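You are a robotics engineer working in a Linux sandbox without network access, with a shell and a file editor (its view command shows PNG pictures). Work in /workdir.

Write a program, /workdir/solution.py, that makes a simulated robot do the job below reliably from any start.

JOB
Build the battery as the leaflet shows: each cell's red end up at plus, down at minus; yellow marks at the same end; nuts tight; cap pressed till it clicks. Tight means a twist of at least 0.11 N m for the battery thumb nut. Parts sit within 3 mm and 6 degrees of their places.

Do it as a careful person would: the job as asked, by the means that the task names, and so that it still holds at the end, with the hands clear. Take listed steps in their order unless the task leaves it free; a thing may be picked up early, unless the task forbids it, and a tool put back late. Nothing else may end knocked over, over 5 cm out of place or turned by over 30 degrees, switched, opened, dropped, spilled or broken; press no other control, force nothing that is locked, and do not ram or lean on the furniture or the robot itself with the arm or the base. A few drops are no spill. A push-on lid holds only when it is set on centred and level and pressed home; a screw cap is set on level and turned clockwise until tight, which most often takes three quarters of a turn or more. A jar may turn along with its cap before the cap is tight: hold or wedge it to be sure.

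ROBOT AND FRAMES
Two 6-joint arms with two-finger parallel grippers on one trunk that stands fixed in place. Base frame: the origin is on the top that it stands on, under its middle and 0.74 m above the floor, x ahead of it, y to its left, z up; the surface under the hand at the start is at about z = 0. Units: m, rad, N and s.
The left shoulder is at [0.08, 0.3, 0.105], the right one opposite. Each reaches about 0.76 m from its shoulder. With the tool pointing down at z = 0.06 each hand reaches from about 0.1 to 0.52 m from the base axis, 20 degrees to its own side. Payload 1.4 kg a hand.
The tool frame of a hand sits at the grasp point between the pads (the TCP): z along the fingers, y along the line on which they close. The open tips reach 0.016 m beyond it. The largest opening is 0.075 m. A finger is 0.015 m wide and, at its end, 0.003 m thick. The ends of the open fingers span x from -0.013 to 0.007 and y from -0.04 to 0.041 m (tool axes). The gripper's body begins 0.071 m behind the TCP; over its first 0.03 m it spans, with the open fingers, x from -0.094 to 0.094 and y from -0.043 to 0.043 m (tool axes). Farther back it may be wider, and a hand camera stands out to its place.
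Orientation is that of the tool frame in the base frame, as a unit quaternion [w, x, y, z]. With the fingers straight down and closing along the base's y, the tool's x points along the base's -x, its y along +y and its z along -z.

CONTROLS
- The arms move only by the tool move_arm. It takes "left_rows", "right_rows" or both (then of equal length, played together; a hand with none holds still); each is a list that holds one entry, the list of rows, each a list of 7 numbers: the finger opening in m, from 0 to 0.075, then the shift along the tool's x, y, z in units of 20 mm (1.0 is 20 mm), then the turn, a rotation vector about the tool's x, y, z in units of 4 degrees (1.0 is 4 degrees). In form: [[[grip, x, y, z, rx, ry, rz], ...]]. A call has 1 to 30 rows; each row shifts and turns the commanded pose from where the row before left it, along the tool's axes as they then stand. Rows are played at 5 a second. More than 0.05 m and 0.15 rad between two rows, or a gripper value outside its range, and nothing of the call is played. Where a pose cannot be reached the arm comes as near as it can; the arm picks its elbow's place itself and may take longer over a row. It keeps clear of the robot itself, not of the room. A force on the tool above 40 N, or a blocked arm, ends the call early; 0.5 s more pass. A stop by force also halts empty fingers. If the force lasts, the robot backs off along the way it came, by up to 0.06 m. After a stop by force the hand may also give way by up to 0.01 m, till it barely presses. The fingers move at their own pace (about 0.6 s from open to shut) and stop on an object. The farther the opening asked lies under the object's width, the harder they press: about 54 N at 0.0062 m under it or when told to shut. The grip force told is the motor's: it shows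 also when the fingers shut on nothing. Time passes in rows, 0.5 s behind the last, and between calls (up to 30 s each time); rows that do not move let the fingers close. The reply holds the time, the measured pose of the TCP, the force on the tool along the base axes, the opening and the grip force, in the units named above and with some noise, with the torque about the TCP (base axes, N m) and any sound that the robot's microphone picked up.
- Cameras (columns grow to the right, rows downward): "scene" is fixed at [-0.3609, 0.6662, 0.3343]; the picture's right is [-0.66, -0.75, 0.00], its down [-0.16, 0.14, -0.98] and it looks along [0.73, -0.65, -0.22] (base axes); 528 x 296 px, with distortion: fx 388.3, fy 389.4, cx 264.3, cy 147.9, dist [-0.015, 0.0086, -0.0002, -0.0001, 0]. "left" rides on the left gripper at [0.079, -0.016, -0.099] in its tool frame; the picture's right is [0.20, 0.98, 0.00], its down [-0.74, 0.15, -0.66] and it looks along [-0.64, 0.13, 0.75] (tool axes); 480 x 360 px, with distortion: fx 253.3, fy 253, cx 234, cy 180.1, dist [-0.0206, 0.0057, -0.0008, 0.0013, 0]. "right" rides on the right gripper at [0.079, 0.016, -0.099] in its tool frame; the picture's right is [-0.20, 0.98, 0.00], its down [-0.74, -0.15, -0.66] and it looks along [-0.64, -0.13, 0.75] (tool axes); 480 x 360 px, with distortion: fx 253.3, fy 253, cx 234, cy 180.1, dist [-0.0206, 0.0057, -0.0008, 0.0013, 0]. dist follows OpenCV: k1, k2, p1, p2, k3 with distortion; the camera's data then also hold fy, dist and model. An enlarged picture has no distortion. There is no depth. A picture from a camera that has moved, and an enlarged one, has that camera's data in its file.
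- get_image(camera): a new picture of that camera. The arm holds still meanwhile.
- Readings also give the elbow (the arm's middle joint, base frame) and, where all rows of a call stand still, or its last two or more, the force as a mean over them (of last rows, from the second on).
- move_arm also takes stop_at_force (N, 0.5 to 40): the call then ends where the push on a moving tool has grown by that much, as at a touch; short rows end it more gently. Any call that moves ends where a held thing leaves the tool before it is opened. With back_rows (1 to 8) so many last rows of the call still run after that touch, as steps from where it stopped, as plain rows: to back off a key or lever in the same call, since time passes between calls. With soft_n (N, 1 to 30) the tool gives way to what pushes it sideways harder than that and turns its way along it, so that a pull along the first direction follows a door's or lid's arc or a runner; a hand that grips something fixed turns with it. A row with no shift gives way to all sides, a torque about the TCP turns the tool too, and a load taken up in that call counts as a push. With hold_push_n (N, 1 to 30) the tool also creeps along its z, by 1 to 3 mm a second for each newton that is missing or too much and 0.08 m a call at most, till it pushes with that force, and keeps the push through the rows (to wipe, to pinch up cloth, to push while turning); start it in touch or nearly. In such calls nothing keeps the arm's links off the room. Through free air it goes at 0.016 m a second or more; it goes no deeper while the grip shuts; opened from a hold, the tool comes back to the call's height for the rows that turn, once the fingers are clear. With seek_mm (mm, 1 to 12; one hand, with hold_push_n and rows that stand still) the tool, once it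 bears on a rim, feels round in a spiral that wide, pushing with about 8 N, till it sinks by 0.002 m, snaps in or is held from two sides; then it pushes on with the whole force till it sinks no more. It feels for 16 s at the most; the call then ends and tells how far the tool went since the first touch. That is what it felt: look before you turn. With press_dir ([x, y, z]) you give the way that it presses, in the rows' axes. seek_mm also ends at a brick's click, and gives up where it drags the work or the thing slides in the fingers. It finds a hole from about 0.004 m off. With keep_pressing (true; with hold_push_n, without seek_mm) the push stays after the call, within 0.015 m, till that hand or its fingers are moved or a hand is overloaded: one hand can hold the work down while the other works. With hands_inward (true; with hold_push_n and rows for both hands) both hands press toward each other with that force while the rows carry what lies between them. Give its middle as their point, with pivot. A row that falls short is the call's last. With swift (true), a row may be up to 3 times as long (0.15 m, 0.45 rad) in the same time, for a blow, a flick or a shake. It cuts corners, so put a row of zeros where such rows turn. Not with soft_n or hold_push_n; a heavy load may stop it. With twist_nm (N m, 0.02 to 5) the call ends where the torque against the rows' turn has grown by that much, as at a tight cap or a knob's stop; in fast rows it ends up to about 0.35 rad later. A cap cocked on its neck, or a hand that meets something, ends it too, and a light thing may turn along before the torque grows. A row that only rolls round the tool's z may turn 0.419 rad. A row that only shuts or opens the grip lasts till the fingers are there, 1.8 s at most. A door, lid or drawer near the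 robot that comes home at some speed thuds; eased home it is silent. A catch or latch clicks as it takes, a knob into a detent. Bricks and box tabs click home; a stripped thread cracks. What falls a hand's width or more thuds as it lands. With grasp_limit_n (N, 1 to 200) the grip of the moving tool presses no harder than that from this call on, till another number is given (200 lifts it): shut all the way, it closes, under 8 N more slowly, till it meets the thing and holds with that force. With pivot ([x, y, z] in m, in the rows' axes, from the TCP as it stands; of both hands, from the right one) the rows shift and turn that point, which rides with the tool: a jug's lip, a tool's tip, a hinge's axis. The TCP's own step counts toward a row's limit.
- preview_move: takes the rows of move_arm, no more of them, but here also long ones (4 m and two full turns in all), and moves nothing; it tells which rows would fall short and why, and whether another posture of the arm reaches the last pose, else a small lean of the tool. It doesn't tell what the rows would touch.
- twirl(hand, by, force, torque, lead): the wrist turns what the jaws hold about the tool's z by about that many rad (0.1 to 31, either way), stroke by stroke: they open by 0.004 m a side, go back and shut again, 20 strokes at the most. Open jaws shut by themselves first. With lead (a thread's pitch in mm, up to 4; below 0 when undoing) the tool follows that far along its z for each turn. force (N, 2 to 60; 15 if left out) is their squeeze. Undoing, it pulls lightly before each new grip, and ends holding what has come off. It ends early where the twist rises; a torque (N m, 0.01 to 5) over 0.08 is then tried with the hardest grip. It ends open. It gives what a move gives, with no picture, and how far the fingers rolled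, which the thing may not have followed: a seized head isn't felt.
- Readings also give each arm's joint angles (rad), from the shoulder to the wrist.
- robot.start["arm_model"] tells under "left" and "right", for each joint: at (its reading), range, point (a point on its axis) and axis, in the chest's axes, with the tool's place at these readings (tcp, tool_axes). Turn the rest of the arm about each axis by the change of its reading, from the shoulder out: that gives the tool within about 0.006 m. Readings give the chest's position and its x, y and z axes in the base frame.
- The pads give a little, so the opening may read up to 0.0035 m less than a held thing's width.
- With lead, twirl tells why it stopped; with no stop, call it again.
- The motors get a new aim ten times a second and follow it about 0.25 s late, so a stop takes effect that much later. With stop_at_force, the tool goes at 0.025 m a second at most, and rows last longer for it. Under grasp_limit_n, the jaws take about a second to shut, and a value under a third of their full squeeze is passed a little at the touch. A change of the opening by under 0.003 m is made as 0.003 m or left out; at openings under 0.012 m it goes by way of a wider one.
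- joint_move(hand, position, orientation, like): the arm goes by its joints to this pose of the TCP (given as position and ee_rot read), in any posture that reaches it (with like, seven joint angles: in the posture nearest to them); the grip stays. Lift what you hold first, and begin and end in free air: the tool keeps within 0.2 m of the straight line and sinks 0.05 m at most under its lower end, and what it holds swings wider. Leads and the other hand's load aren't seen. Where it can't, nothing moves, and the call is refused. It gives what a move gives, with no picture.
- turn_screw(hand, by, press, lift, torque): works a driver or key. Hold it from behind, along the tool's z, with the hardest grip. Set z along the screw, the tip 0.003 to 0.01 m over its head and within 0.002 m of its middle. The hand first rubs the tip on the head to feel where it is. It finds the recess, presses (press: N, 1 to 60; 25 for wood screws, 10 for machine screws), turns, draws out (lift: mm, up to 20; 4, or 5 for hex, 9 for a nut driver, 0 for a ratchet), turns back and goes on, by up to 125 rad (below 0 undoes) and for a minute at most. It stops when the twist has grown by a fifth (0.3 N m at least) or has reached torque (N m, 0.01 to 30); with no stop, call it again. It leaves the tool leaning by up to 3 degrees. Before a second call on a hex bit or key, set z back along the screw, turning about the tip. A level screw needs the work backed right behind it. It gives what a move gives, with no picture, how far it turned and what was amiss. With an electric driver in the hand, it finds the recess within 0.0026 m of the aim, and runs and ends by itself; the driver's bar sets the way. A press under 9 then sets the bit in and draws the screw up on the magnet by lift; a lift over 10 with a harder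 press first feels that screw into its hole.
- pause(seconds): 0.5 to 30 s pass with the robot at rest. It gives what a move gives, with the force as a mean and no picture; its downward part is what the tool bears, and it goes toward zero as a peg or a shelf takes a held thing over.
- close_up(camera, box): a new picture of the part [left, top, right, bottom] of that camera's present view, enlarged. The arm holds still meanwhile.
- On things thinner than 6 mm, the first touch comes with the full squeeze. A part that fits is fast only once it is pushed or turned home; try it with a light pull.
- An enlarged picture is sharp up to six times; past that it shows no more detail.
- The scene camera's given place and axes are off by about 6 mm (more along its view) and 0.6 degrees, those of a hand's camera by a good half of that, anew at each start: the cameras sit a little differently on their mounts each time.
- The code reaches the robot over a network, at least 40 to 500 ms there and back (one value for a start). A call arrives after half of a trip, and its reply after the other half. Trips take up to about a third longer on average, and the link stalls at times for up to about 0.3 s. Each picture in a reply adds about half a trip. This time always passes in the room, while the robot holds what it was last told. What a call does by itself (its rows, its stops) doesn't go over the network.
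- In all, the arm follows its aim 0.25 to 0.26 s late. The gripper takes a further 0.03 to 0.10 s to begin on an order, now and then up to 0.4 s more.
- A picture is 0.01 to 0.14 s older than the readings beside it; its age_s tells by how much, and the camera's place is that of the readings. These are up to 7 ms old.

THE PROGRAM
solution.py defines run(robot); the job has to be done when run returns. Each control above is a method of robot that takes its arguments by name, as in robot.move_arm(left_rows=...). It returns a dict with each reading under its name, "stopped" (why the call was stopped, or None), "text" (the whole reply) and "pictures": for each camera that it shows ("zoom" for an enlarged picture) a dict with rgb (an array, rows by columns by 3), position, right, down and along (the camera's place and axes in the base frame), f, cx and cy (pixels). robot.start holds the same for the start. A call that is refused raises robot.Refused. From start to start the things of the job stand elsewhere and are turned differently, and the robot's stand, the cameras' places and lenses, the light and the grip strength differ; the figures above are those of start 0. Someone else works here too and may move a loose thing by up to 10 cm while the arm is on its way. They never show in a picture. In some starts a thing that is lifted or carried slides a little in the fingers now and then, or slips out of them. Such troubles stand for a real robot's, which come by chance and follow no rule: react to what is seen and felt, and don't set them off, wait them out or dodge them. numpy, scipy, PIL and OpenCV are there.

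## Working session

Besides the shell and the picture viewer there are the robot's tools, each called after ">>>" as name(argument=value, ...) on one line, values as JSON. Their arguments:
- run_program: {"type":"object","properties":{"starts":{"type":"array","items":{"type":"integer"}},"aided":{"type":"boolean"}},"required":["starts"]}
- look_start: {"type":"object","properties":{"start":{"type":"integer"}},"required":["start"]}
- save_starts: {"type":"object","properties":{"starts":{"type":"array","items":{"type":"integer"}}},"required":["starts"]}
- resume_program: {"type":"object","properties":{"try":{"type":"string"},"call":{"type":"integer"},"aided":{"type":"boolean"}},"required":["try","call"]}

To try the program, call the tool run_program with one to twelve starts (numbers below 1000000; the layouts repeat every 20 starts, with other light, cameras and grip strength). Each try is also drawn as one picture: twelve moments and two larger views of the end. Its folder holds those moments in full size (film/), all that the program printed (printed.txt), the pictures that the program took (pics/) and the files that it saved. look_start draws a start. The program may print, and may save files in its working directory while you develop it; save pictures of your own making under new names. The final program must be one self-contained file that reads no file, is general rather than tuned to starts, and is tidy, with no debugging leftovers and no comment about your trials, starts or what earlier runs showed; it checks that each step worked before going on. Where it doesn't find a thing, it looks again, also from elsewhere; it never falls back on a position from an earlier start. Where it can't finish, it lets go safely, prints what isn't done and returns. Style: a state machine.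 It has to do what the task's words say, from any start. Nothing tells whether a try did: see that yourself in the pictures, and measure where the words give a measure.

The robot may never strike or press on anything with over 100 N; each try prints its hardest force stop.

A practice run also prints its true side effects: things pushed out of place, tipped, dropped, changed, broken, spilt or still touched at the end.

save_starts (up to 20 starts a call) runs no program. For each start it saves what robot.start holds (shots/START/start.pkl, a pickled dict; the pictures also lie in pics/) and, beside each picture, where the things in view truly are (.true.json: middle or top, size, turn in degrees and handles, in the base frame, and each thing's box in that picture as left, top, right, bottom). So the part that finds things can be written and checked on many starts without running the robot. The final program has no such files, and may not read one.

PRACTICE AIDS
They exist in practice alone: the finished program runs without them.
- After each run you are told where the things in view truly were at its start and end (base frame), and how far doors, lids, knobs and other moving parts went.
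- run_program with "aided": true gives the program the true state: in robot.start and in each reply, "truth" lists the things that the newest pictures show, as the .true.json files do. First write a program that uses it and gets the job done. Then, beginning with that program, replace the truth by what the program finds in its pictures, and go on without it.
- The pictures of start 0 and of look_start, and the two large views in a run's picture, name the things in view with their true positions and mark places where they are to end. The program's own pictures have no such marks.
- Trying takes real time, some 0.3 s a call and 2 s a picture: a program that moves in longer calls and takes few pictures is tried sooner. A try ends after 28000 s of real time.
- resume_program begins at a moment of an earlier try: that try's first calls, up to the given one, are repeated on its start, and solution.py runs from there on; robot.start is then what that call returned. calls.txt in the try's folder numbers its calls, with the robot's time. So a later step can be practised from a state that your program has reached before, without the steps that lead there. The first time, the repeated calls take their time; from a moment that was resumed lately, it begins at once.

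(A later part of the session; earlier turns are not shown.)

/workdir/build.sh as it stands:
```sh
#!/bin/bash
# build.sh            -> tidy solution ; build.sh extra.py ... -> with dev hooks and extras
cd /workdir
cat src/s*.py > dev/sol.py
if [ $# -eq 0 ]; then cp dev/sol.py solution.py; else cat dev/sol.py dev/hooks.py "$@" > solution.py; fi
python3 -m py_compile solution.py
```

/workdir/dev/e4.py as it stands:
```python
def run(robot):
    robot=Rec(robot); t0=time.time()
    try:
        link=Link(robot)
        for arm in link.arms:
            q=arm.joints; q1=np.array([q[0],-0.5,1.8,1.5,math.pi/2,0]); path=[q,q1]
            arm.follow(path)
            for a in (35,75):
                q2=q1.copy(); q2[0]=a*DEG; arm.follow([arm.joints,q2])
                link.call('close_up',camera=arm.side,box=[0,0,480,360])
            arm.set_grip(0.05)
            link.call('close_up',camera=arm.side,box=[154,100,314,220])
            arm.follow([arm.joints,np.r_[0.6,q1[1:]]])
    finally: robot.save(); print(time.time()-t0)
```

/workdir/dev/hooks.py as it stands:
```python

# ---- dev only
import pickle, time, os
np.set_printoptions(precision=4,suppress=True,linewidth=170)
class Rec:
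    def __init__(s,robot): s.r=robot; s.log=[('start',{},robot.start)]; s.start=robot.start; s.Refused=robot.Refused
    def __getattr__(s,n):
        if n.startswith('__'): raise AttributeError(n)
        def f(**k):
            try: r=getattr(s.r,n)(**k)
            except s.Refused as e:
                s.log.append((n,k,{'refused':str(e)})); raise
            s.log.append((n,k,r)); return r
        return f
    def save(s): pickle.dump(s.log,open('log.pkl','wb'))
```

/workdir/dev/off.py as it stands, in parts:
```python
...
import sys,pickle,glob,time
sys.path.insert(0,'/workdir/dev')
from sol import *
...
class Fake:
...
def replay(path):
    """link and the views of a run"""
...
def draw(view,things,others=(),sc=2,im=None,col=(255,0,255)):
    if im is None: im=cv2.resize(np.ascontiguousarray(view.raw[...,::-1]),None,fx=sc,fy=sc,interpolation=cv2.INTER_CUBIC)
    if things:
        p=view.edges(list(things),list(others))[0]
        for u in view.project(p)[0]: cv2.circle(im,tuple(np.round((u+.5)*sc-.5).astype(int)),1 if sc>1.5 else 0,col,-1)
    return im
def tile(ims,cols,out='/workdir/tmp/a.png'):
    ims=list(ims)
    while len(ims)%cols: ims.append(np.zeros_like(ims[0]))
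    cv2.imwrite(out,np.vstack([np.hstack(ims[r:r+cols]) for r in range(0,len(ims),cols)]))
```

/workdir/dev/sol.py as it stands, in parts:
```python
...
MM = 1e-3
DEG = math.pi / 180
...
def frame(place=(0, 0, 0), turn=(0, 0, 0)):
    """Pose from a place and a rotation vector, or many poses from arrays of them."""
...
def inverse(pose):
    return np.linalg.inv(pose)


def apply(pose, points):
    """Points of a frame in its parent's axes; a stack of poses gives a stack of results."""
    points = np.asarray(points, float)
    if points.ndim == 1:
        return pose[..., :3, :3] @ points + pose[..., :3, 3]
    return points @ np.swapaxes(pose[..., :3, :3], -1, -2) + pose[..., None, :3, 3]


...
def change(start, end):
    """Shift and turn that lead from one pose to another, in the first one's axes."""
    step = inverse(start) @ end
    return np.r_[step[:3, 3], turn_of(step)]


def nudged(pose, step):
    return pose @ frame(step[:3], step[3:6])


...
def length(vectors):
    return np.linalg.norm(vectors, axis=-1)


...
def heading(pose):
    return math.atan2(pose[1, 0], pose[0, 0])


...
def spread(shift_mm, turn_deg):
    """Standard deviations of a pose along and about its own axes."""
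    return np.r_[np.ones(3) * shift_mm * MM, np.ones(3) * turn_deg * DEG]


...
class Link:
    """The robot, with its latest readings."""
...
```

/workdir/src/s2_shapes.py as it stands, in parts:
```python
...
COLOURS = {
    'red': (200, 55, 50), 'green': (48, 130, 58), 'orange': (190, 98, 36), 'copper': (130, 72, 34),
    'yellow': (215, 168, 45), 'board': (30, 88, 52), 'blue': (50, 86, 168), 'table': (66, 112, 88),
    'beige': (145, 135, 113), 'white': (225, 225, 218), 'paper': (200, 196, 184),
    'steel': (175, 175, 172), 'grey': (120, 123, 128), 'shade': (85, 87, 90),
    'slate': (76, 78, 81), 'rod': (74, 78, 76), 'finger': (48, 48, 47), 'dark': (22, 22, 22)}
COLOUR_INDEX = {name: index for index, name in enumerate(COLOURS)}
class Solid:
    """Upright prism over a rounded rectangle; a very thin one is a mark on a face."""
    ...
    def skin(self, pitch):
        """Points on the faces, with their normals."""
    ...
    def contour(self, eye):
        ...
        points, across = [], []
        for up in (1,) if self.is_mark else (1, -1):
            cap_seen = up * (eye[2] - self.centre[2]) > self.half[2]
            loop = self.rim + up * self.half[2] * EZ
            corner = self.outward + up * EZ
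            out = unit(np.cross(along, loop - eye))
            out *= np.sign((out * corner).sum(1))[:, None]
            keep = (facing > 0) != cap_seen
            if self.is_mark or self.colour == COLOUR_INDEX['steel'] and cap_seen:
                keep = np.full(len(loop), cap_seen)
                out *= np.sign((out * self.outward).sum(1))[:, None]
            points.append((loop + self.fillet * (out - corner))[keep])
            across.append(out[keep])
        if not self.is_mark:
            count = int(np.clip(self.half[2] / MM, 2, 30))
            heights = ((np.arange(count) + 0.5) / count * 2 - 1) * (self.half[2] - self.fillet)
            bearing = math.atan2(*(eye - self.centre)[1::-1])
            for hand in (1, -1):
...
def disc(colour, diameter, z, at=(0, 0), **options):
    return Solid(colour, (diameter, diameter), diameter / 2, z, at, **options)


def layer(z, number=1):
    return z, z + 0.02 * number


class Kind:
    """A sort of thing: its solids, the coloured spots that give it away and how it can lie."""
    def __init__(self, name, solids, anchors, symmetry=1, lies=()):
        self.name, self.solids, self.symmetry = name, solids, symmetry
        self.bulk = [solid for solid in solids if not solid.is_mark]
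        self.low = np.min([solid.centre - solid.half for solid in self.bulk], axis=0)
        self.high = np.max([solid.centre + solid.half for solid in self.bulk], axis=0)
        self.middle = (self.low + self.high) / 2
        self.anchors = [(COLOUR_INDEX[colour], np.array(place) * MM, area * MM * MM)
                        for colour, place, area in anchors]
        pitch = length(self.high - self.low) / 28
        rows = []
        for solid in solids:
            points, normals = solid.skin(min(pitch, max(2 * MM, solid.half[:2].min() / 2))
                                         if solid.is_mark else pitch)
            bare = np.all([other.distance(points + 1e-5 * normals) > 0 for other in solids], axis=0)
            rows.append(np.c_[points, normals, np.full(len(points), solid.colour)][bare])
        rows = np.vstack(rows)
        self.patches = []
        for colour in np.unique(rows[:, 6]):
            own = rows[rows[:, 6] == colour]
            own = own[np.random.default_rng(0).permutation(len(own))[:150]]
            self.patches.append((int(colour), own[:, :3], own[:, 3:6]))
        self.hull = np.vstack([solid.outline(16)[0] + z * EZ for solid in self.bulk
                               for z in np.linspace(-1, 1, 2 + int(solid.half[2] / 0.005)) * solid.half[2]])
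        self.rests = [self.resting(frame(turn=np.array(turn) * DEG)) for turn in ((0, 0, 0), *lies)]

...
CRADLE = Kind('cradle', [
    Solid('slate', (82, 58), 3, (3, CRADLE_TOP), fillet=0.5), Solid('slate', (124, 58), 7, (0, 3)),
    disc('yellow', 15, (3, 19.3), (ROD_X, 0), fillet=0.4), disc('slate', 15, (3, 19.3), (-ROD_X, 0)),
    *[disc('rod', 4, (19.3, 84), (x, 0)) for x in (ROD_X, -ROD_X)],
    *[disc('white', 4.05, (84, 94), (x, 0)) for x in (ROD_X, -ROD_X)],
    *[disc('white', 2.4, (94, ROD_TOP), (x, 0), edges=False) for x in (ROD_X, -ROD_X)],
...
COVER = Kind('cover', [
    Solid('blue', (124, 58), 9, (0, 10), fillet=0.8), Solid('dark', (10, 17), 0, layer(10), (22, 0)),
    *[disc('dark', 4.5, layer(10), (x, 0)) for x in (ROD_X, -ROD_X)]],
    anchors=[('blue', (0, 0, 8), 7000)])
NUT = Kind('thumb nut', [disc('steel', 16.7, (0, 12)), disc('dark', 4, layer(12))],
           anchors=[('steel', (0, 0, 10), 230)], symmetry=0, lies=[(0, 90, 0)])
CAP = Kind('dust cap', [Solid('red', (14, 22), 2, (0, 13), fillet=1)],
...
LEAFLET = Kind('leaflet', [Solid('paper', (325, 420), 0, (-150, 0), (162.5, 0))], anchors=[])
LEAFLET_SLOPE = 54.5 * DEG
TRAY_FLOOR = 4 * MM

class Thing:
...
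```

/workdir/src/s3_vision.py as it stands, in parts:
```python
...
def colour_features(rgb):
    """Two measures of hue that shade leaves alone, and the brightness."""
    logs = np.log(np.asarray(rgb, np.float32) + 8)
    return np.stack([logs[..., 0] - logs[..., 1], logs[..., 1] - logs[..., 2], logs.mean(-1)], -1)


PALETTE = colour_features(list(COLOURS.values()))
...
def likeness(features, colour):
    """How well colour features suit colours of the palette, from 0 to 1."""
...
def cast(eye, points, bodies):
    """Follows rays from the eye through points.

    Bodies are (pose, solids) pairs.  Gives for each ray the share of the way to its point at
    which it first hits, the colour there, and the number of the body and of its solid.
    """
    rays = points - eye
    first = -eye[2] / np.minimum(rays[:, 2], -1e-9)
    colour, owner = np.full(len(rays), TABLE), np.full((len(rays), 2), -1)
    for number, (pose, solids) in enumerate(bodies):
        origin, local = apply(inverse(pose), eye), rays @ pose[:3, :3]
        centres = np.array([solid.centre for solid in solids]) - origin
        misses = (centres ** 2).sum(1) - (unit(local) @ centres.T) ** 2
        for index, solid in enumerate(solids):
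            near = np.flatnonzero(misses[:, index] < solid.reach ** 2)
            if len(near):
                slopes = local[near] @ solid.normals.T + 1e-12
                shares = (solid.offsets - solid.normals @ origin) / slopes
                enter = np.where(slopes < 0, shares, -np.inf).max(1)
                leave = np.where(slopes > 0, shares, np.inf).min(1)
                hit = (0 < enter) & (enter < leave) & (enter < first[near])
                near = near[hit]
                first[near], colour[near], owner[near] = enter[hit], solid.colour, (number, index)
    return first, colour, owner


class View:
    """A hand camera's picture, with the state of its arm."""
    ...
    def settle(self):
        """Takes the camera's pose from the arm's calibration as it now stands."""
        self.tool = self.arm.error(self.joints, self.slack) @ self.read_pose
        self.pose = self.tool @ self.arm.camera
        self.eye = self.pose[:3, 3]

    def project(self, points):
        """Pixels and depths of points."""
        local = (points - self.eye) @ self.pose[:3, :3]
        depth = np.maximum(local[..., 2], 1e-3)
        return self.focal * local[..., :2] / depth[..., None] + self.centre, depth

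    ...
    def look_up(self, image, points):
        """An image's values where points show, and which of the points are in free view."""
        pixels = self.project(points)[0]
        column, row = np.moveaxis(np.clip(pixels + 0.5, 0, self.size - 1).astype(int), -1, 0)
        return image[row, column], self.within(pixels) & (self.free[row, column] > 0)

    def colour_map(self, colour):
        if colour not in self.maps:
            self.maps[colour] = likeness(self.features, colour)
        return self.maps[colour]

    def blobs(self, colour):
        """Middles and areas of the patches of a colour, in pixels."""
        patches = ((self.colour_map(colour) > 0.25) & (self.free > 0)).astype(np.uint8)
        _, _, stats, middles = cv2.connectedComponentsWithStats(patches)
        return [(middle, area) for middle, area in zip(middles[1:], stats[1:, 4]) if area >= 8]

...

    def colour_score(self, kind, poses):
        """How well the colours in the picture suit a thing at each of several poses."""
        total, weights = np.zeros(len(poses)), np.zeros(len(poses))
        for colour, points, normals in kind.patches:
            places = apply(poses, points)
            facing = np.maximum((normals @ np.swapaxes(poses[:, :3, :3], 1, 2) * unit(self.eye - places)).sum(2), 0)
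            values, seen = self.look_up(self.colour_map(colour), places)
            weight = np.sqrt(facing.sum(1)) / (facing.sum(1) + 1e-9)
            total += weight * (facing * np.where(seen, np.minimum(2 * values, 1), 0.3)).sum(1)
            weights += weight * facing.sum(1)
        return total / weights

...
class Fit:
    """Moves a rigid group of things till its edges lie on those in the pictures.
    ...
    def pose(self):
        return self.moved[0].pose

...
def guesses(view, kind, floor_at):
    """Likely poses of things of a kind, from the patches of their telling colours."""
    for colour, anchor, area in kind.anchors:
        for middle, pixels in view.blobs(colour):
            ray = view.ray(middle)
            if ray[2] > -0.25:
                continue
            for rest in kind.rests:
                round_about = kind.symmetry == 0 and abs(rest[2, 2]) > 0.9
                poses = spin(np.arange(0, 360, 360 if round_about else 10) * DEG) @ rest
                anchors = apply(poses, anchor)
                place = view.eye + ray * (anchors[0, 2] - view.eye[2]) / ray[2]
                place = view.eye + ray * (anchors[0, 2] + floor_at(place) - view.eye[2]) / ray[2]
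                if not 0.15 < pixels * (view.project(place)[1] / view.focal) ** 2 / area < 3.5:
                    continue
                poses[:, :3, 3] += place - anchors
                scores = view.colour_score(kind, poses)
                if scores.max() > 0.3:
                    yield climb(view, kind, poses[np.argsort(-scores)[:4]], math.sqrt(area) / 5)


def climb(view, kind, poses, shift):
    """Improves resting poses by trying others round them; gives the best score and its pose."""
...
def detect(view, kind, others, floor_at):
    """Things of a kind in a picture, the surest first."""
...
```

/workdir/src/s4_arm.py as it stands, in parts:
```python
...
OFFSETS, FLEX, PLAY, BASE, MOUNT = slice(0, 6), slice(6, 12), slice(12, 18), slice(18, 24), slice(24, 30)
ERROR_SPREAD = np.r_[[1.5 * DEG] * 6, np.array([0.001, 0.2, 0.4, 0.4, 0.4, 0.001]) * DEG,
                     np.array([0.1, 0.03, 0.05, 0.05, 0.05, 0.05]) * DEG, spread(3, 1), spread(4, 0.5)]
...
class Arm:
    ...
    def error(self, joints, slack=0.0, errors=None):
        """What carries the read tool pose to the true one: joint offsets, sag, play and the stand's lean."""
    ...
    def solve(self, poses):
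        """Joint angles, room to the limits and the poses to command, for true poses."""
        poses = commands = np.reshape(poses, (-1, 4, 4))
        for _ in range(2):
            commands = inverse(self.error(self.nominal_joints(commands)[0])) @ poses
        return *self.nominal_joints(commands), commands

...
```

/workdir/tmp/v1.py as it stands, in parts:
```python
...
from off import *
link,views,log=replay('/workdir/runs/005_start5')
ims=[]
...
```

View /workdir/tmp/a.png

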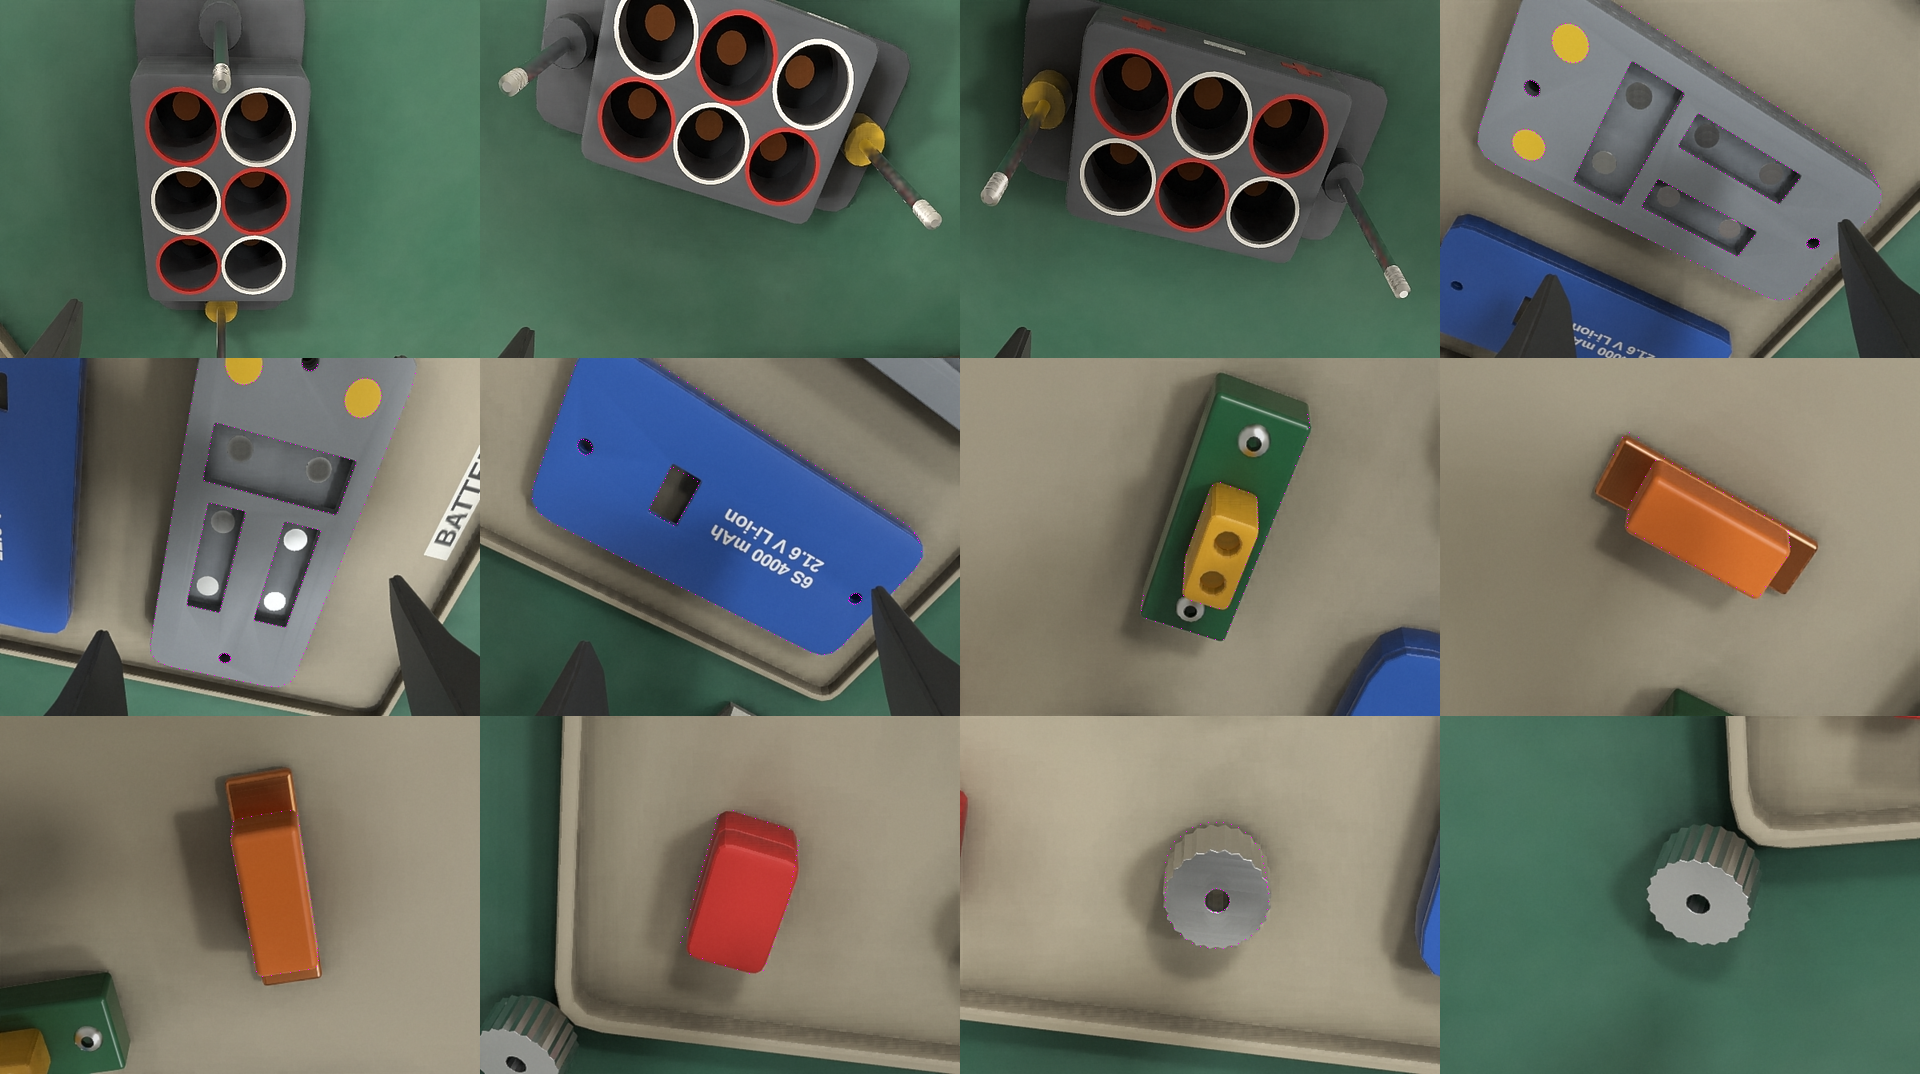

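```bash
cd /workdir && cat > tmp/v2.py <<'EOF'
import sys; sys.path.insert(0,'/workdir/dev')
from off import *
link,views,log=replay('/workdir/runs/005_start5')
print([(list(COLOURS)[c],len(p)) for c,p,n in CRADLE.patches])
for i,k in ((1,CRADLE),(2,CRADLE),(5,CRADLE),(8,COVER),(14,NUT),(15,NUT)):
    v=views[i]
    g=sorted(guesses(v,k,lambda p:0.),key=lambda g:-g[0])
    print(i,[round(s,2) for s,_ in g], [[(m.round(),a) for m,a in v.blobs(c)][:4] for c,_,_ in k.anchors])
    for s,p in g[:1]:
        t=Thing(k,p); f=Fit([t],[v],[],frame(t.middle),spread((6,6,6),(2,2,8)))
        print('  ',f.support,f.count,f.step*1e3,v.colour_score(k,f.pose[None]))
        for c,pts,n in k.patches:
            val,seen=v.look_up(v.features,apply(f.pose,pts[n[:,2]>.5]))
            if seen.any(): print('     ',list(COLOURS)[c],np.median(val[seen],0),PALETTE[c])
EOF
python3 tmp/v2.py; head -22 tmp/truth.txt | cut -c1-220; python3 -c "
import pickle
log=pickle.load(open('/workdir/runs/007_start4/log.pkl','rb'))
print(str(log[0][2]['truth'])[:1200])"
```

```text
[('yellow', 14), ('white', 50), ('slate', 150), ('rod', 150), ('dark', 72)]
1 [np.float64(0.5), np.float64(0.47), np.float64(0.36)] [[(array([182., 127.]), np.int32(1194)), (array([256., 202.]), np.int32(988)), (array([188., 266.]), np.int32(868))], [(array([221., 310.]), np.int32(531))]]
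   0.8888888888888888 648 [  0.0492   0.2626  -1.8144 -34.0401   0.1406  17.8768  -0.0368] [0.4832]
      yellow [-0.0666  0.5837  4.5043] [0.2367 1.2002 4.8493]
      white [-0.0878  0.0921  4.7287] [0.     0.0305 5.4409]
      slate [-0.1208  0.0163  4.5077] [-0.0235 -0.0343  4.4579]
      dark [-0.097   0.0233  3.4895] [0.     0.     3.4012]
2 [np.float64(0.42), np.float64(0.42)] [[(array([256.,  56.]), np.int32(1462)), (array([156., 119.]), np.int32(1252)), (array([302., 167.]), np.int32(1146))], [(array([384., 143.]), np.int32(1328))]]
   0.8196248196248196 693 [  1.0414  -0.146   -2.6139 -35.9043   8.144  -12.0158  -0.0891] [0.461]
      yellow [0.0549 0.7998 4.5295] [0.2367 1.2002 4.8493]
      white [-0.1117  0.087   5.125 ] [0.     0.0305 5.4409]
      slate [-0.1519  0.0138  4.7231] [-0.0235 -0.0343  4.4579]
      dark [-0.1096  0.0504  3.6382] [0.     0.     3.4012]
5 [np.float64(0.53)] [[(array([186.,  26.]), np.int32(46)), (array([171.,  93.]), np.int32(1487)), (array([329., 136.]), np.int32(1266)), (array([231., 195.]), np.int32(1102))], [(array([ 83., 100.]), np.int32(1514))]]
   0.8117489986648865 749 [  0.3494  -0.7438   0.3275 -31.0688  -4.3579   1.2486  -0.08  ] [0.4914]
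      yellow [0.0715 0.7127 4.1768] [0.2367 1.2002 4.8493]
      white [-0.0932  0.0684  5.2805] [0.     0.0305 5.4409]
      slate [-0.1299  0.0228  4.4803] [-0.0235 -0.0343  4.4579]
      dark [-0.0686  0.0595  3.1456] [0.     0.     3.4012]
8 [np.float64(0.6)] [[(array([233., 145.]), np.int32(59109)), (array([261., 163.]), np.int32(14)), (array([277., 197.]), np.int32(10)), (array([286., 202.]), np.int32(10))]]
   0.7391304347826086 184 [  1.4762  -4.7191  -2.2624   7.0523  38.2367 -28.692   -0.0138] [0.5842]
      blue [-0.5641 -0.5379  4.8962] [-0.4829 -0.6272  4.5914]
      dark [-0.0404  0.0957  4.3159] [0.     0.     3.4012]
14 [np.float64(0.95), np.float64(0.68), np.float64(0.65), np.float64(0.52), np.float64(0.42), np.float64(0.34)] [[(array([184.,   1.]), np.int32(13)), (array([359.,   4.]), np.int32(164)), (array([384.,   3.]), np.int32(33)), (array([408.,  70.]), np.int32(6783))]]
   0 0 [  8.305    0.5627 -17.7849  56.5255   4.1797  15.3063   0.0409] [0.8909]
      steel [-0.0756  0.0529  5.1393] [0.     0.0165 5.204 ]
      dark [-0.0748  0.0532  5.0693] [0.     0.     3.4012]
15 [np.float64(0.65), np.float64(0.51)] [[(array([259., 185.]), np.int32(6159))]]
   0 0 [  19.3073   -1.9974  -41.4524 -272.0131   83.7207 -198.2557   -0.2463] [0.7839]
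      steel [-0.0908  0.0743  5.1007] [0.     0.0165 5.204 ]
      dark [-0.0897  0.0727  5.0982] [0.     0.     3.4012]
{(296, 528, 3)}
{(360, 480, 3)}
{(360, 480, 3)}
--- 0 [-0.3609  0.6662  0.3343] [0.3976, 0.2962, 0.1094] [0.398, -0.2963, 0.1178] [0.0001, 0.0, 0.1051] 253.3
   battery cover [0.362, -0.08, 0.009] [0.124, 0.058, 0.01] -90.0  
   battery kit tray [0.304, -0.13, 0.005] [0.26, 0.22, 0.01] -90.0  
   battery thumb nut [0.38, -0.226, 0.01] [0.017, 0.017, 0.012] -90.0  
   battery thumb nut [0.38, -0.178, 0.01] [0.017, 0.017, 0.012] -90.0  
   cell tray [0.278, 0.361, 0.01] [0.19, 0.15, 0.02] -85.0  
   dust cap [0.216, -0.063, 0.011] [0.014, 0.022, 0.013] 70.0  
   link bar [0.122, -0.119, 0.005] [0.038, 0.011, 0.01] -138.0  
   link bar [0.183, -0.02, 0.005] [0.038, 0.011, 0.01] -99.0  
   round cell [0.218, 0.432, 0.039] [0.021, 0.021, 0.07] 145.0  
   round cell [0.256, 0.359, 0.039] [0.021, 0.021, 0.07] -85.0  
   round cell [0.275, 0.324, 0.039] [0.021, 0.021, 0.07] 21.0  
   round cell [0.281, 0.441, 0.039] [0.021, 0.021, 0.07] -111.0  
   round cell [0.316, 0.364, 0.039] [0.021, 0.021, 0.07] -85.0  
   round cell [0.369, 0.241, 0.035] [0.021, 0.021, 0.07] -107.0  
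   terminal block [0.322, -0.178, 0.015] [0.016, 0.042, 0.022] -90.0  
   top holder [0.272, -0.08, 0.011] [0.124, 0.058, 0.014] -90.0  
--- 1 [-0.2634 -0.6418  0.4319] [0.3974, 0.2963, 0.1027] [0.3978, -0.2966, 0.1178] [0.0001, 0.0, 0.105] 253.3
   battery cover [0.36, -0.089, 0.009]  -89.0  
[{'name': 'cell cradle', 'centre': [0.272, 0.072, 0.048], 'size': [0.124, 0.058, 0.096], 'yaw': -156.0, 'tilt': 0, 'foot_top_z': [0.0, 0.096]}, {'name': 'round cell', 'centre': [0.257, 0.405, 0.039], 'size': [0.021, 0.021, 0.07], 'yaw': -91.0, 'tilt': 0, 'foot_top_z': [0.004, 0.074]}, {'name': 'round cell', 'centre': [0.291, 0.4, 0.039], 'size': [0.021, 0.021, 0.07], 'yaw': 87.0, 'tilt': 0, 'foot_top_z': [0.004, 0.074]}, {'name': 'round cell', 'centre': [0.255, 0.347, 0.039], 'size': [0.021, 0.021, 0.07], 'yaw': -91.0, 'tilt': 0, 'foot_top_z': [0.004, 0.074]}, {'name': 'round cell', 'centre': [0.296, 0.362, 0.039], 'size': [0.021, 0.021, 0.07], 'yaw': -38.0, 'tilt': 0, 'foot_top_z': [0.004, 0.074]}, {'name': 'round cell', 'centre': [0.254, 0.29, 0.039], 'size': [0.021, 0.021, 0.07], 'yaw': -91.0, 'tilt': 0, 'foot_top_z': [0.004, 0.074]}, {'name': 'round cell', 'centre': [0.314, 0.288, 0.039], 'size': [0.021, 0.021, 0.07], 'yaw': -91.0, 'tilt': 0, 'foot_top_z': [0.004, 0.074]}, {'name': 'link bar', 'centre': [0.189, -0.268, 0.005], 'size': [0.038, 0.011, 0.01], 'yaw': -48.0, 'tilt': 0, 'foot_top_z': [0.0, 0.01]}, {'name': 'link bar', 'centre': [0.423, -0.269, 0.005], 'size': [0.038,
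```

```bash
cd /workdir && python3 - <<'EOF'
s=open('src/s2_shapes.py').read()
s=s.replace("""            points, normals = solid.skin(min(pitch, max(2 * MM, solid.half[:2].min() / 2))
                                         if solid.is_mark else pitch)
""","""            points, normals = solid.skin(solid.half[:2].min() / 6 if solid.is_mark else pitch)
""")
s=s.replace("'table': (66, 112, 88)","'table': (60, 116, 88)")
s=s.replace("""            self.patches.append((int(colour), own[:, :3], own[:, 3:6]))
""","""            self.patches.append((int(colour), own[:, :3], own[:, 3:6]))
""")
s=s.replace("""NUT = Kind('thumb nut', [disc('steel', 16.7, (0, 12)), disc('dark', 4, layer(12))],
           anchors=[('steel', (0, 0, 10), 230)], symmetry=0, lies=[(0, 90, 0)])""",
"""NUT = Kind('thumb nut', [disc('grey', 16.7, (0, 12)), disc('steel', 16.7, layer(12)), disc('dark', 4, layer(12, 2))],
           anchors=[('steel', (0, 0, 11), 230), ('dark', (0, 0, 12), 11)], symmetry=0, lies=[(0, 90, 0)])""")
s=s.replace("""            if self.is_mark or self.colour == COLOUR_INDEX['steel'] and cap_seen:
""","""            if self.is_mark:
""")
s=s.replace("""LEAFLET_SLOPE = 54.5 * DEG
""","""WALL = Kind('wall', [Solid('paper', (300, 3000), 0, (0, 1500), (150, 0))], anchors=[])
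LEAFLET_SLOPE, LEAFLET_DEPTH = 54.5 * DEG, 0.193
""")
open('src/s2_shapes.py','w').write(s)
s=open('src/s3_vision.py').read()
s=s.replace("""    first = -eye[2] / np.minimum(rays[:, 2], -1e-9)
""","""    first = np.full(len(rays), np.inf)
""")
s=s.replace("""    def colour_map(self, colour):
        if colour not in self.maps:
            self.maps[colour] = likeness(self.features, colour)
        return self.maps[colour]
""","""    def colour_map(self, colour, grown=0):
        if (colour, grown) not in self.maps:
            self.maps[colour, grown] = (cv2.dilate(self.colour_map(colour), None, iterations=grown) if grown
                                        else likeness(self.features, colour))
        return self.maps[colour, grown]
""")
s=s.replace("""    def colour_score(self, kind, poses):
        \"\"\"How well the colours in the picture suit a thing at each of several poses.\"\"\"
""","""    def colour_score(self, kind, poses, leeway=0.3 * MM):
        \"\"\"How well the colours in the picture suit a thing at each of several poses.\"\"\"
        grown = min(int(leeway * self.focal / self.project(poses[0, :3, 3])[1] + 0.5), 10)
""")
s=s.replace("self.look_up(self.colour_map(colour), places)","self.look_up(self.colour_map(colour, grown), places)")
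s=s.replace("""                scores = view.colour_score(kind, poses)
                if scores.max() > 0.3:
                    yield climb(view, kind, poses[np.argsort(-scores)[:4]], math.sqrt(area) / 5)
""","""                shift = math.sqrt(area) / 6 + 1 * MM
                scores = view.colour_score(kind, poses, min(shift, 2 * MM))
                if scores.max() > 0.35:
                    yield climb(view, kind, poses[np.argsort(-scores)[:4]], shift)
""")
s=s.replace("""        scores = view.colour_score(kind, poses)
        poses = poses[np.argsort(-scores)[:2]]
""","""        scores = view.colour_score(kind, poses, scale ** 2 * 1.5 * MM)
        poses = poses[np.argsort(-scores)[:2]]
""")
open('src/s3_vision.py','w').write(s)
EOF
cat >> src/s4_arm.py <<'EOF'
class Calibration:
    """Kalman filter over both arms' errors and the cradle's place, fed by sightings of the cradle."""

    def __init__(self, arms):
        self.arms = arms
        self.state = np.zeros(2 * len(ERROR_SPREAD) + 3)
        self.covariance = np.diag(np.r_[ERROR_SPREAD, ERROR_SPREAD, 1, 1, 1] ** 2)

    @staticmethod
    def cradle_pose(state):
        return frame((state[-3], state[-2], 0), (0, 0, state[-1]))

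    def forget_place(self, pose):
        """The cradle may have moved; the pose is where it seems to be now."""
        self.state[-3:] = *pose[:2, 3], heading(pose)
        self.covariance[-3:] = self.covariance[:, -3:] = 0
        self.covariance[-3:, -3:] = np.diag([0.1, 0.1, 0.3]) ** 2

    def update(self, view, fit):
        """Takes in one fit of the cradle, unless it disagrees with what is known."""
        arm = view.arm
        own = self.arms.index(arm) * len(ERROR_SPREAD) + np.arange(len(ERROR_SPREAD))

        def predict(state):
            errors = state[own]
            camera = arm.error(view.joints, view.slack, errors) @ view.read_pose @ nudged(arm.mount, errors[MOUNT])
            return change(fit.pivot, view.pose @ inverse(camera) @ self.cradle_pose(state) @ inverse(fit.pose) @ fit.pivot)

        state, slopes = self.state, np.zeros((6, len(self.state)))
        for _ in range(3):
            miss = predict(state)
            for index in (*own, -3, -2, -1):
                slopes[:, index] = (predict(state + 1e-5 * (np.arange(len(state)) == index % len(state))) - miss) / 1e-5
            jitter = slopes[:, own[MOUNT]] * spread(0.3, 0.1)
            scatter = slopes @ self.covariance @ slopes.T + 2 * fit.covariance + jitter @ jitter.T
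            gain = self.covariance @ slopes.T @ np.linalg.inv(scatter)
            surprise = slopes @ (state - self.state) - miss
            state = self.state + gain @ surprise
        self.last = surprise, surprise @ np.linalg.solve(scatter, surprise)
        if surprise @ np.linalg.solve(scatter, surprise) > 40:
            return False
        self.state, self.covariance = state, self.covariance - gain @ scatter @ gain.T
        for arm, errors in zip(self.arms, state[:-3].reshape(2, -1)):
            arm.errors = errors
        return True


EOF
./build.sh dev/e4.py; cat > tmp/v3.py <<'EOF'
import sys; sys.path.insert(0,'/workdir/dev')
from off import *
link,views,log=replay('/workdir/runs/006_start'+sys.argv[1])
cal=Calibration(link.arms); first=True
for i,v in enumerate(views):
    v.settle(); t0=time.time()
    th=detect(v,CRADLE,[],lambda p:0.)
    if not th: print(i,v.arm.side,'none'); continue
    t=th[0]; f=Fit([t],[v],[],frame(t.middle),spread(15,5),windows=(1.5,1,.6))
    if first: cal.forget_place(f.pose); first=False
    ok=cal.update(v,f)
    print(i,v.arm.side,'m%.2f s%.2f n%d d%.2f'%(t.merit,f.support,f.count,length(t.middle-v.eye)),np.round(cal.last[0]/spread(1,1),2),round(cal.last[1],1),ok,round(time.time()-t0,1))
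print(cal.state[-3:],[t for t in log[0][2].get('truth',[]) if 'cradle' in t['name']])
for a in link.arms: print((a.errors/ERROR_SPREAD).round(1))
EOF
python3 tmp/v3.py 25
```

```text
0 left none
1 left none
2 left none
3 left none
4 left none
5 left none
6 left none
7 left none
8 left none
9 left none
10 left none
11 left none
12 left none
13 left none
14 left none
15 left none
16 left none
17 left none
18 left none
19 left none
20 left none
21 left none
22 left none
23 left none
24 left none
25 left none
26 left none
27 left none
28 right none
29 right none
30 right none
31 right none
32 right none
33 right none
34 right none
35 right none
36 right none
37 right none
38 right none
39 right none
40 right none
41 right none
42 right none
43 right none
44 right none
45 right none
46 right none
47 right none
48 right none
49 right none
50 right none
51 right none
52 right none
53 right none
54 right none
55 right none
[0. 0. 0.] []
[0. 0. 0. 0. 0. 0. 0. 0. 0. 0. 0. 0. 0. 0. 0. 0. 0. 0. 0. 0. 0. 0. 0. 0. 0. 0. 0. 0. 0. 0.]
[0. 0. 0. 0. 0. 0. 0. 0. 0. 0. 0. 0. 0. 0. 0. 0. 0. 0. 0. 0. 0. 0. 0. 0. 0. 0. 0. 0. 0. 0.]
```

```bash
cd /workdir && cat > tmp/v2.py <<'EOF'
import sys; sys.path.insert(0,'/workdir/dev')
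from off import *
link,views,log=replay('/workdir/runs/006_start25')
print([(list(COLOURS)[c],len(p)) for c,p,n in CRADLE.patches]); ims=[]
for i,k in ((1,CRADLE),(12,CRADLE),(35,CRADLE)):
    v=views[i]
    g=sorted(guesses(v,k,lambda p:0.),key=lambda g:-g[0])
    print(i,[round(s,2) for s,_ in g], [[(m.round(),a) for m,a in v.blobs(c)][:4] for c,_,_ in k.anchors],v.arm.tint)
    im=draw(v,[],sc=1)
    for s,p in g[:1]:
        t=Thing(k,p); f=Fit([t],[v],[],frame(t.middle),spread((6,6,6),(2,2,8)))
        print('  ',f.support,f.count,f.step*1e3,v.colour_score(k,f.pose[None]))
        draw(v,[t],sc=1,im=im,col=(0,255,255)); draw(v,f.moved,sc=1,im=im)
        for c,pts,n in k.patches:
            val,seen=v.look_up(v.features,apply(f.pose,pts[n[:,2]>.5]))
            if seen.any(): print('     ',list(COLOURS)[c],np.median(val[seen],0),PALETTE[c])
    ims.append(im)
tile(ims,3)
EOF
python3 tmp/v2.py
```

```text
[('red', 72), ('yellow', 14), ('white', 122), ('slate', 150), ('rod', 150), ('dark', 150)]
1 [np.float64(0.21)] [[(array([280., 117.]), np.int32(35)), (array([259., 157.]), np.int32(606)), (array([171., 167.]), np.int32(682)), (array([276., 221.]), np.int32(444))], [(array([335., 212.]), np.int32(285))]] [ 0.2477 -0.0502 -0.0557]
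   0.7496339677891655 683 [ -0.125   -0.8982  -1.3108 -21.2421  -7.8175   4.1977  -0.0033] [0.3064]
      red [0.6565 0.1264 4.6415] [1.1944 0.0827 4.5137]
      yellow [-0.1621  0.456   4.4829] [0.2367 1.2002 4.8493]
      white [-0.2296  0.0916  5.5184] [0.     0.0305 5.4409]
      slate [-0.2548  0.0485  4.5908] [-0.0235 -0.0343  4.4579]
      dark [-0.2383  0.0487  3.695 ] [0.     0.     3.4012]
12 [np.float64(0.19)] [[(array([206., 133.]), np.int32(378)), (array([258., 179.]), np.int32(452)), (array([214., 224.]), np.int32(330))], [(array([250., 255.]), np.int32(184))]] [ 0.2477 -0.0502 -0.0557]
   0.743448275862069 725 [  0.2177  -0.2562  -1.5429 -36.8462 -13.9698  16.4454   0.0056] [0.3041]
      red [0.5769 0.1226 4.5531] [1.1944 0.0827 4.5137]
      yellow [-0.173   0.5817  4.4641] [0.2367 1.2002 4.8493]
      white [-0.2196  0.0979  5.3956] [0.     0.0305 5.4409]
      slate [-0.2465  0.0477  4.4668] [-0.0235 -0.0343  4.4579]
      dark [-0.2256  0.0554  3.5619] [0.     0.     3.4012]
35 [np.float64(0.18)] [[(array([220.,  54.]), np.int32(114)), (array([251.,  99.]), np.int32(642)), (array([144., 134.]), np.int32(38)), (array([250., 169.]), np.int32(407))], [(array([156., 197.]), np.int32(187))]] [ 0.2429 -0.0886 -0.0737]
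   0.7382352941176471 680 [ 0.5914 -0.0818  1.0372 17.2734 40.1225 19.5031 -0.0015] [0.3155]
      red [0.6056 0.1313 4.6512] [1.1944 0.0827 4.5137]
      yellow [-0.0501  0.5438  4.5907] [0.2367 1.2002 4.8493]
      white [-0.2206  0.1041  5.4879] [0.     0.0305 5.4409]
      slate [-0.2504  0.0462  4.5244] [-0.0235 -0.0343  4.4579]
      dark [-0.232   0.0474  3.7435] [0.     0.     3.4012]
```

View /workdir/tmp/a.png

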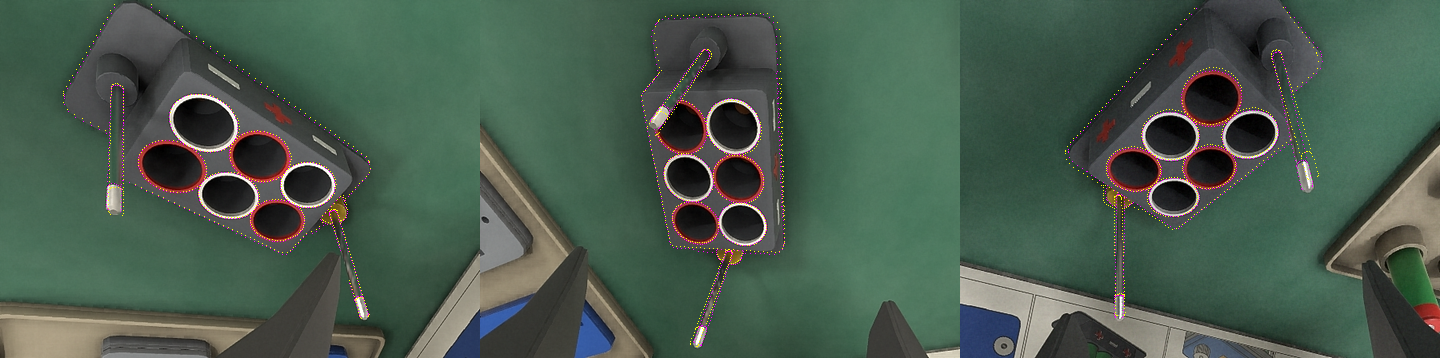

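```bash
cd /workdir && cat > tmp/v4.py <<'EOF'
import sys; sys.path.insert(0,'/workdir/dev')
from off import *
for n in range(0,20):
    st=pickle.load(open(f'/workdir/shots/{n}/start.pkl','rb')); link=Link(Fake(st)); o=''
    for a in link.arms:
        v=View(a,st['pictures'][a.side]); F=colour_features(v.rgb)
        m=cv2.erode(1-v.free,None,iterations=12)>0
        f=F[m]; g=F[(F[...,0]<-.2)&(F[...,1]>.08)&(F[...,1]<.45)]
        br=F[(F[...,2]>4.8)&(length(F[...,:2])<.25)]
        o+=' | fing %s table %s bright %s'%tuple(np.round(np.median(x,0).astype(float),2) if len(x) else None for x in (f,g,br))
    print(n,o)
EOF
python3 tmp/v4.py
```

```text
0  | fing [0.02 0.05 4.18] table [-0.36  0.19  4.53] bright [0.04 0.08 5.03] | fing [-0.03  0.02  4.22] table [-0.42  0.17  4.46] bright [-0.01  0.02  5.06]
1  | fing [-0.03  0.06  4.18] table [-0.41  0.2   4.45] bright [-0.01  0.09  5.08] | fing [-0.01  0.05  4.35] table [-0.4  0.2  4.5] bright [-0.    0.06  5.12]
2  | fing [0.08 0.08 4.39] table [-0.3   0.23  4.68] bright [0.09 0.08 5.28] | fing [0.05 0.06 4.32] table [-0.33  0.21  4.63] bright [0.06 0.07 5.15]
3  | fing [-0.    0.03  4.56] table [-0.38  0.17  4.97] bright [0.02 0.08 5.33] | fing [-0.01  0.03  4.68] table [-0.4   0.18  4.89] bright [-0.    0.03  5.43]
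4  | fing [0.05 0.03 4.56] table [-0.32  0.17  4.83] bright [0.05 0.06 5.42] | fing [0.   0.03 4.33] table [-0.39  0.18  4.46] bright [0.01 0.03 5.14]
5  | fing [0.03 0.07 4.28] table [-0.36  0.22  4.58] bright [0.04 0.12 5.16] | fing [-0.    0.03  4.21] table [-0.4   0.18  4.35] bright [0.01 0.04 5.03]
6  | fing [-0.01  0.03  4.65] table [-0.38  0.17  4.98] bright [0.   0.02 5.44] | fing [0.02 0.02 4.3 ] table [-0.37  0.17  4.54] bright [0.03 0.03 5.12]
7  | fing [-0.03 -0.03  4.36] table [-0.43  0.11  4.59] bright [-0.01  0.01  5.08] | fing [-0.04 -0.    4.29] table [-0.44  0.14  4.6 ] bright [-0.03 -0.    5.21]
8  | fing [ 0.02 -0.    4.45] table [-0.36  0.14  4.8 ] bright [0.03 0.04 5.31] | fing [0.01 0.02 4.54] table [-0.38  0.17  4.68] bright [0.02 0.02 5.36]
9  | fing [0.02 0.08 4.19] table [-0.36  0.22  4.47] bright [0.03 0.11 5.09] | fing [0.04 0.08 4.23] table [-0.35  0.23  4.44] bright [0.05 0.08 5.08]
10  | fing [0.02 0.07 4.42] table [-0.37  0.21  4.74] bright [0.03 0.09 5.28] | fing [-0.02  0.03  4.26] table [-0.42  0.18  4.53] bright [-0.01  0.06  5.13]
11  | fing [ 0.03 -0.01  4.23] table [-0.36  0.13  4.54] bright [0.04 0.03 5.09] | fing [-0.03 -0.03  4.41] table [-0.42  0.12  4.66] bright [-0.02 -0.02  5.22]
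12  | fing [0.02 0.05 4.38] table [-0.36  0.19  4.72] bright [0.04 0.08 5.19] | fing [0.02 0.04 4.32] table [-0.37  0.18  4.57] bright [0.03 0.04 5.18]
13  | fing [0.02 0.03 4.26] table [-0.37  0.17  4.56] bright [0.03 0.06 5.19] | fing [-0.02 -0.01  4.29] table [-0.42  0.14  4.58] bright [-0.01  0.01  5.21]
14  | fing [-0.    0.04  4.22] table [-0.38  0.19  4.56] bright [0.   0.05 5.14] | fing [0.01 0.04 4.31] table [-0.39  0.19  4.54] bright [0.01 0.06 5.21]
15  | fing [0.   0.05 4.32] table [-0.38  0.2   4.65] bright [0.01 0.09 5.15] | fing [-0.01  0.07  4.2 ] table [-0.4   0.22  4.48] bright [0.   0.07 5.1 ]
16  | fing [-0.03  0.01  4.03] table [-0.41  0.14  4.34] bright [-0.03  0.01  5.07] | fing [0.03 0.05 4.25] table [-0.34  0.18  4.54] bright [0.05 0.08 5.12]
17  | fing [-0.    0.08  4.53] table [-0.37  0.23  4.91] bright [0.02 0.08 5.4 ] | fing [0.02 0.07 4.27] table [-0.37  0.22  4.51] bright [0.02 0.07 5.08]
18  | fing [0.02 0.06 4.16] table [-0.36  0.2   4.5 ] bright [0.02 0.06 5.24] | fing [0.01 0.04 4.48] table [-0.37  0.19  4.65] bright [0.   0.03 4.96]
19  | fing [0.01 0.05 4.37] table [-0.37  0.19  4.72] bright [0.03 0.04 5.25] | fing [-0.    0.04  4.19] table [-0.39  0.18  4.45] bright [0.01 0.04 4.99]
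```

```bash
cd /workdir && sed -i "s/'table': (60, 116, 88)/'table': (74, 113, 96)/" src/s2_shapes.py && ./build.sh dev/e4.py && python3 tmp/v3.py 25 | awk 'NR<=12 || (NR>26 && NR<40) || NR>54'
```

```text
0 left m0.73 s0.87 n673 d0.27 [-0.48  1.56 -1.13 -1.87 -0.6  -0.01] 1.9 True 0.5
1 left m0.73 s0.85 n678 d0.28 [ 0.04  4.7  -0.41  0.58  0.09  0.45] 4.4 True 0.5
2 left m0.77 s0.86 n721 d0.30 [-2.13 -2.19  1.33 -0.18  0.09 -0.14] 2.2 True 0.5
3 left m0.74 s0.84 n679 d0.29 [ 0.07  0.09  0.85  0.04  0.21 -0.17] 1.3 True 0.5
4 left m0.68 s0.82 n699 d0.23 [-0.4   0.34  0.67 -0.13  0.21 -0.19] 1.6 True 0.4
5 left m0.76 s0.84 n748 d0.28 [-0.12 -0.15  0.1  -0.02  0.07  0.08] 0.3 True 0.4
6 left m0.74 s0.85 n670 d0.30 [-0.02 -0.36 -0.89 -0.26 -0.15  0.13] 1.6 True 0.5
7 left m0.74 s0.85 n661 d0.28 [ 0.96 -0.19 -0.77 -0.   -0.17  0.19] 1.7 True 0.5
8 left m0.71 s0.83 n708 d0.31 [-0.08  0.26  0.2   0.08  0.07 -0.1 ] 0.3 True 0.4
9 left m0.74 s0.87 n682 d0.33 [-0.04 -0.3  -0.15  0.13 -0.17  0.02] 0.8 True 0.5
10 left m0.73 s0.84 n706 d0.27 [-0.23 -0.06 -0.04 -0.2   0.13  0.34] 3.1 True 0.5
11 left m0.74 s0.86 n720 d0.28 [-0.45 -1.1   0.06 -0.1   0.13 -0.14] 2.2 True 0.4
26 left m0.71 s0.86 n615 d0.27 [-0.23 -0.34  0.03 -0.04  0.21 -0.14] 1.0 True 0.5
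27 left m0.75 s0.86 n715 d0.31 [ 0.01  0.17 -0.51 -0.03 -0.02  0.21] 1.2 True 0.6
28 right m0.72 s0.85 n736 d0.31 [ 0.86 -3.63  4.35  0.86  3.32 -1.04] 3.9 True 0.5
29 right m0.74 s0.85 n700 d0.32 [-2.75  0.15  0.07  0.18  0.02 -0.06] 1.0 True 0.5
30 right m0.73 s0.85 n724 d0.30 [ 2.92 -0.93 -0.35 -0.05 -0.08 -0.23] 1.3 True 0.4
31 right m0.73 s0.88 n699 d0.29 [-0.47  0.64  0.34 -0.01 -0.06  0.16] 1.1 True 0.4
32 right m0.74 s0.88 n696 d0.22 [ 0.63 -0.17  0.26 -0.16 -0.01 -0.04] 0.6 True 0.5
33 right m0.78 s0.88 n732 d0.28 [ 0.27  0.04 -0.08 -0.24 -0.02 -0.07] 1.0 True 0.4
34 right m0.71 s0.84 n675 d0.24 [-0.13 -0.55  0.74 -0.03  0.01 -0.14] 1.9 True 0.5
35 right m0.68 s0.82 n679 d0.25 [ 0.43 -0.38  0.3   0.03 -0.1  -0.13] 1.0 True 0.4
36 right m0.74 s0.85 n727 d0.31 [-0.31 -0.26  0.41  0.06  0.04  0.02] 0.5 True 0.5
37 right m0.73 s0.84 n729 d0.27 [-0.15 -0.2   0.25  0.09  0.06  0.13] 0.4 True 0.4
38 right m0.71 s0.83 n741 d0.24 [ 0.36  0.24  0.54 -0.07 -0.08  0.03] 1.1 True 0.5
54 right m0.74 s0.86 n709 d0.28 [ 0.07  0.18  0.12  0.13 -0.26 -0.09] 1.3 True 0.6
55 right m0.69 s0.82 n690 d0.29 [-0.46  0.07 -0.66  0.05 -0.    0.04] 1.2 True 0.4
[ 0.2913  0.1244 -0.3722] []
[-0.3  0.3 -0.3  0.7  0.6  1.   0.   0.1  0.3  0.7  1.8 -0.  -1.3  0.1 -0.2 -0.  -0.1 -0.3  0.2 -0.5 -0.4  0.2 -1.   0.2  0.3  0.6 -0.7  0.2  0.5 -0.3]
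[ 0.5 -0.1  0.2 -1.   0.8 -1.2  0.   0.2  0.2  0.4  1.1  0.  -1.3 -0.3  0.1  0.2 -0.4 -0.3 -0.2  0.5  0.4 -0.3 -0.9  0.3  0.4 -0.1  0.5 -0.   0.2 -0.5]
```

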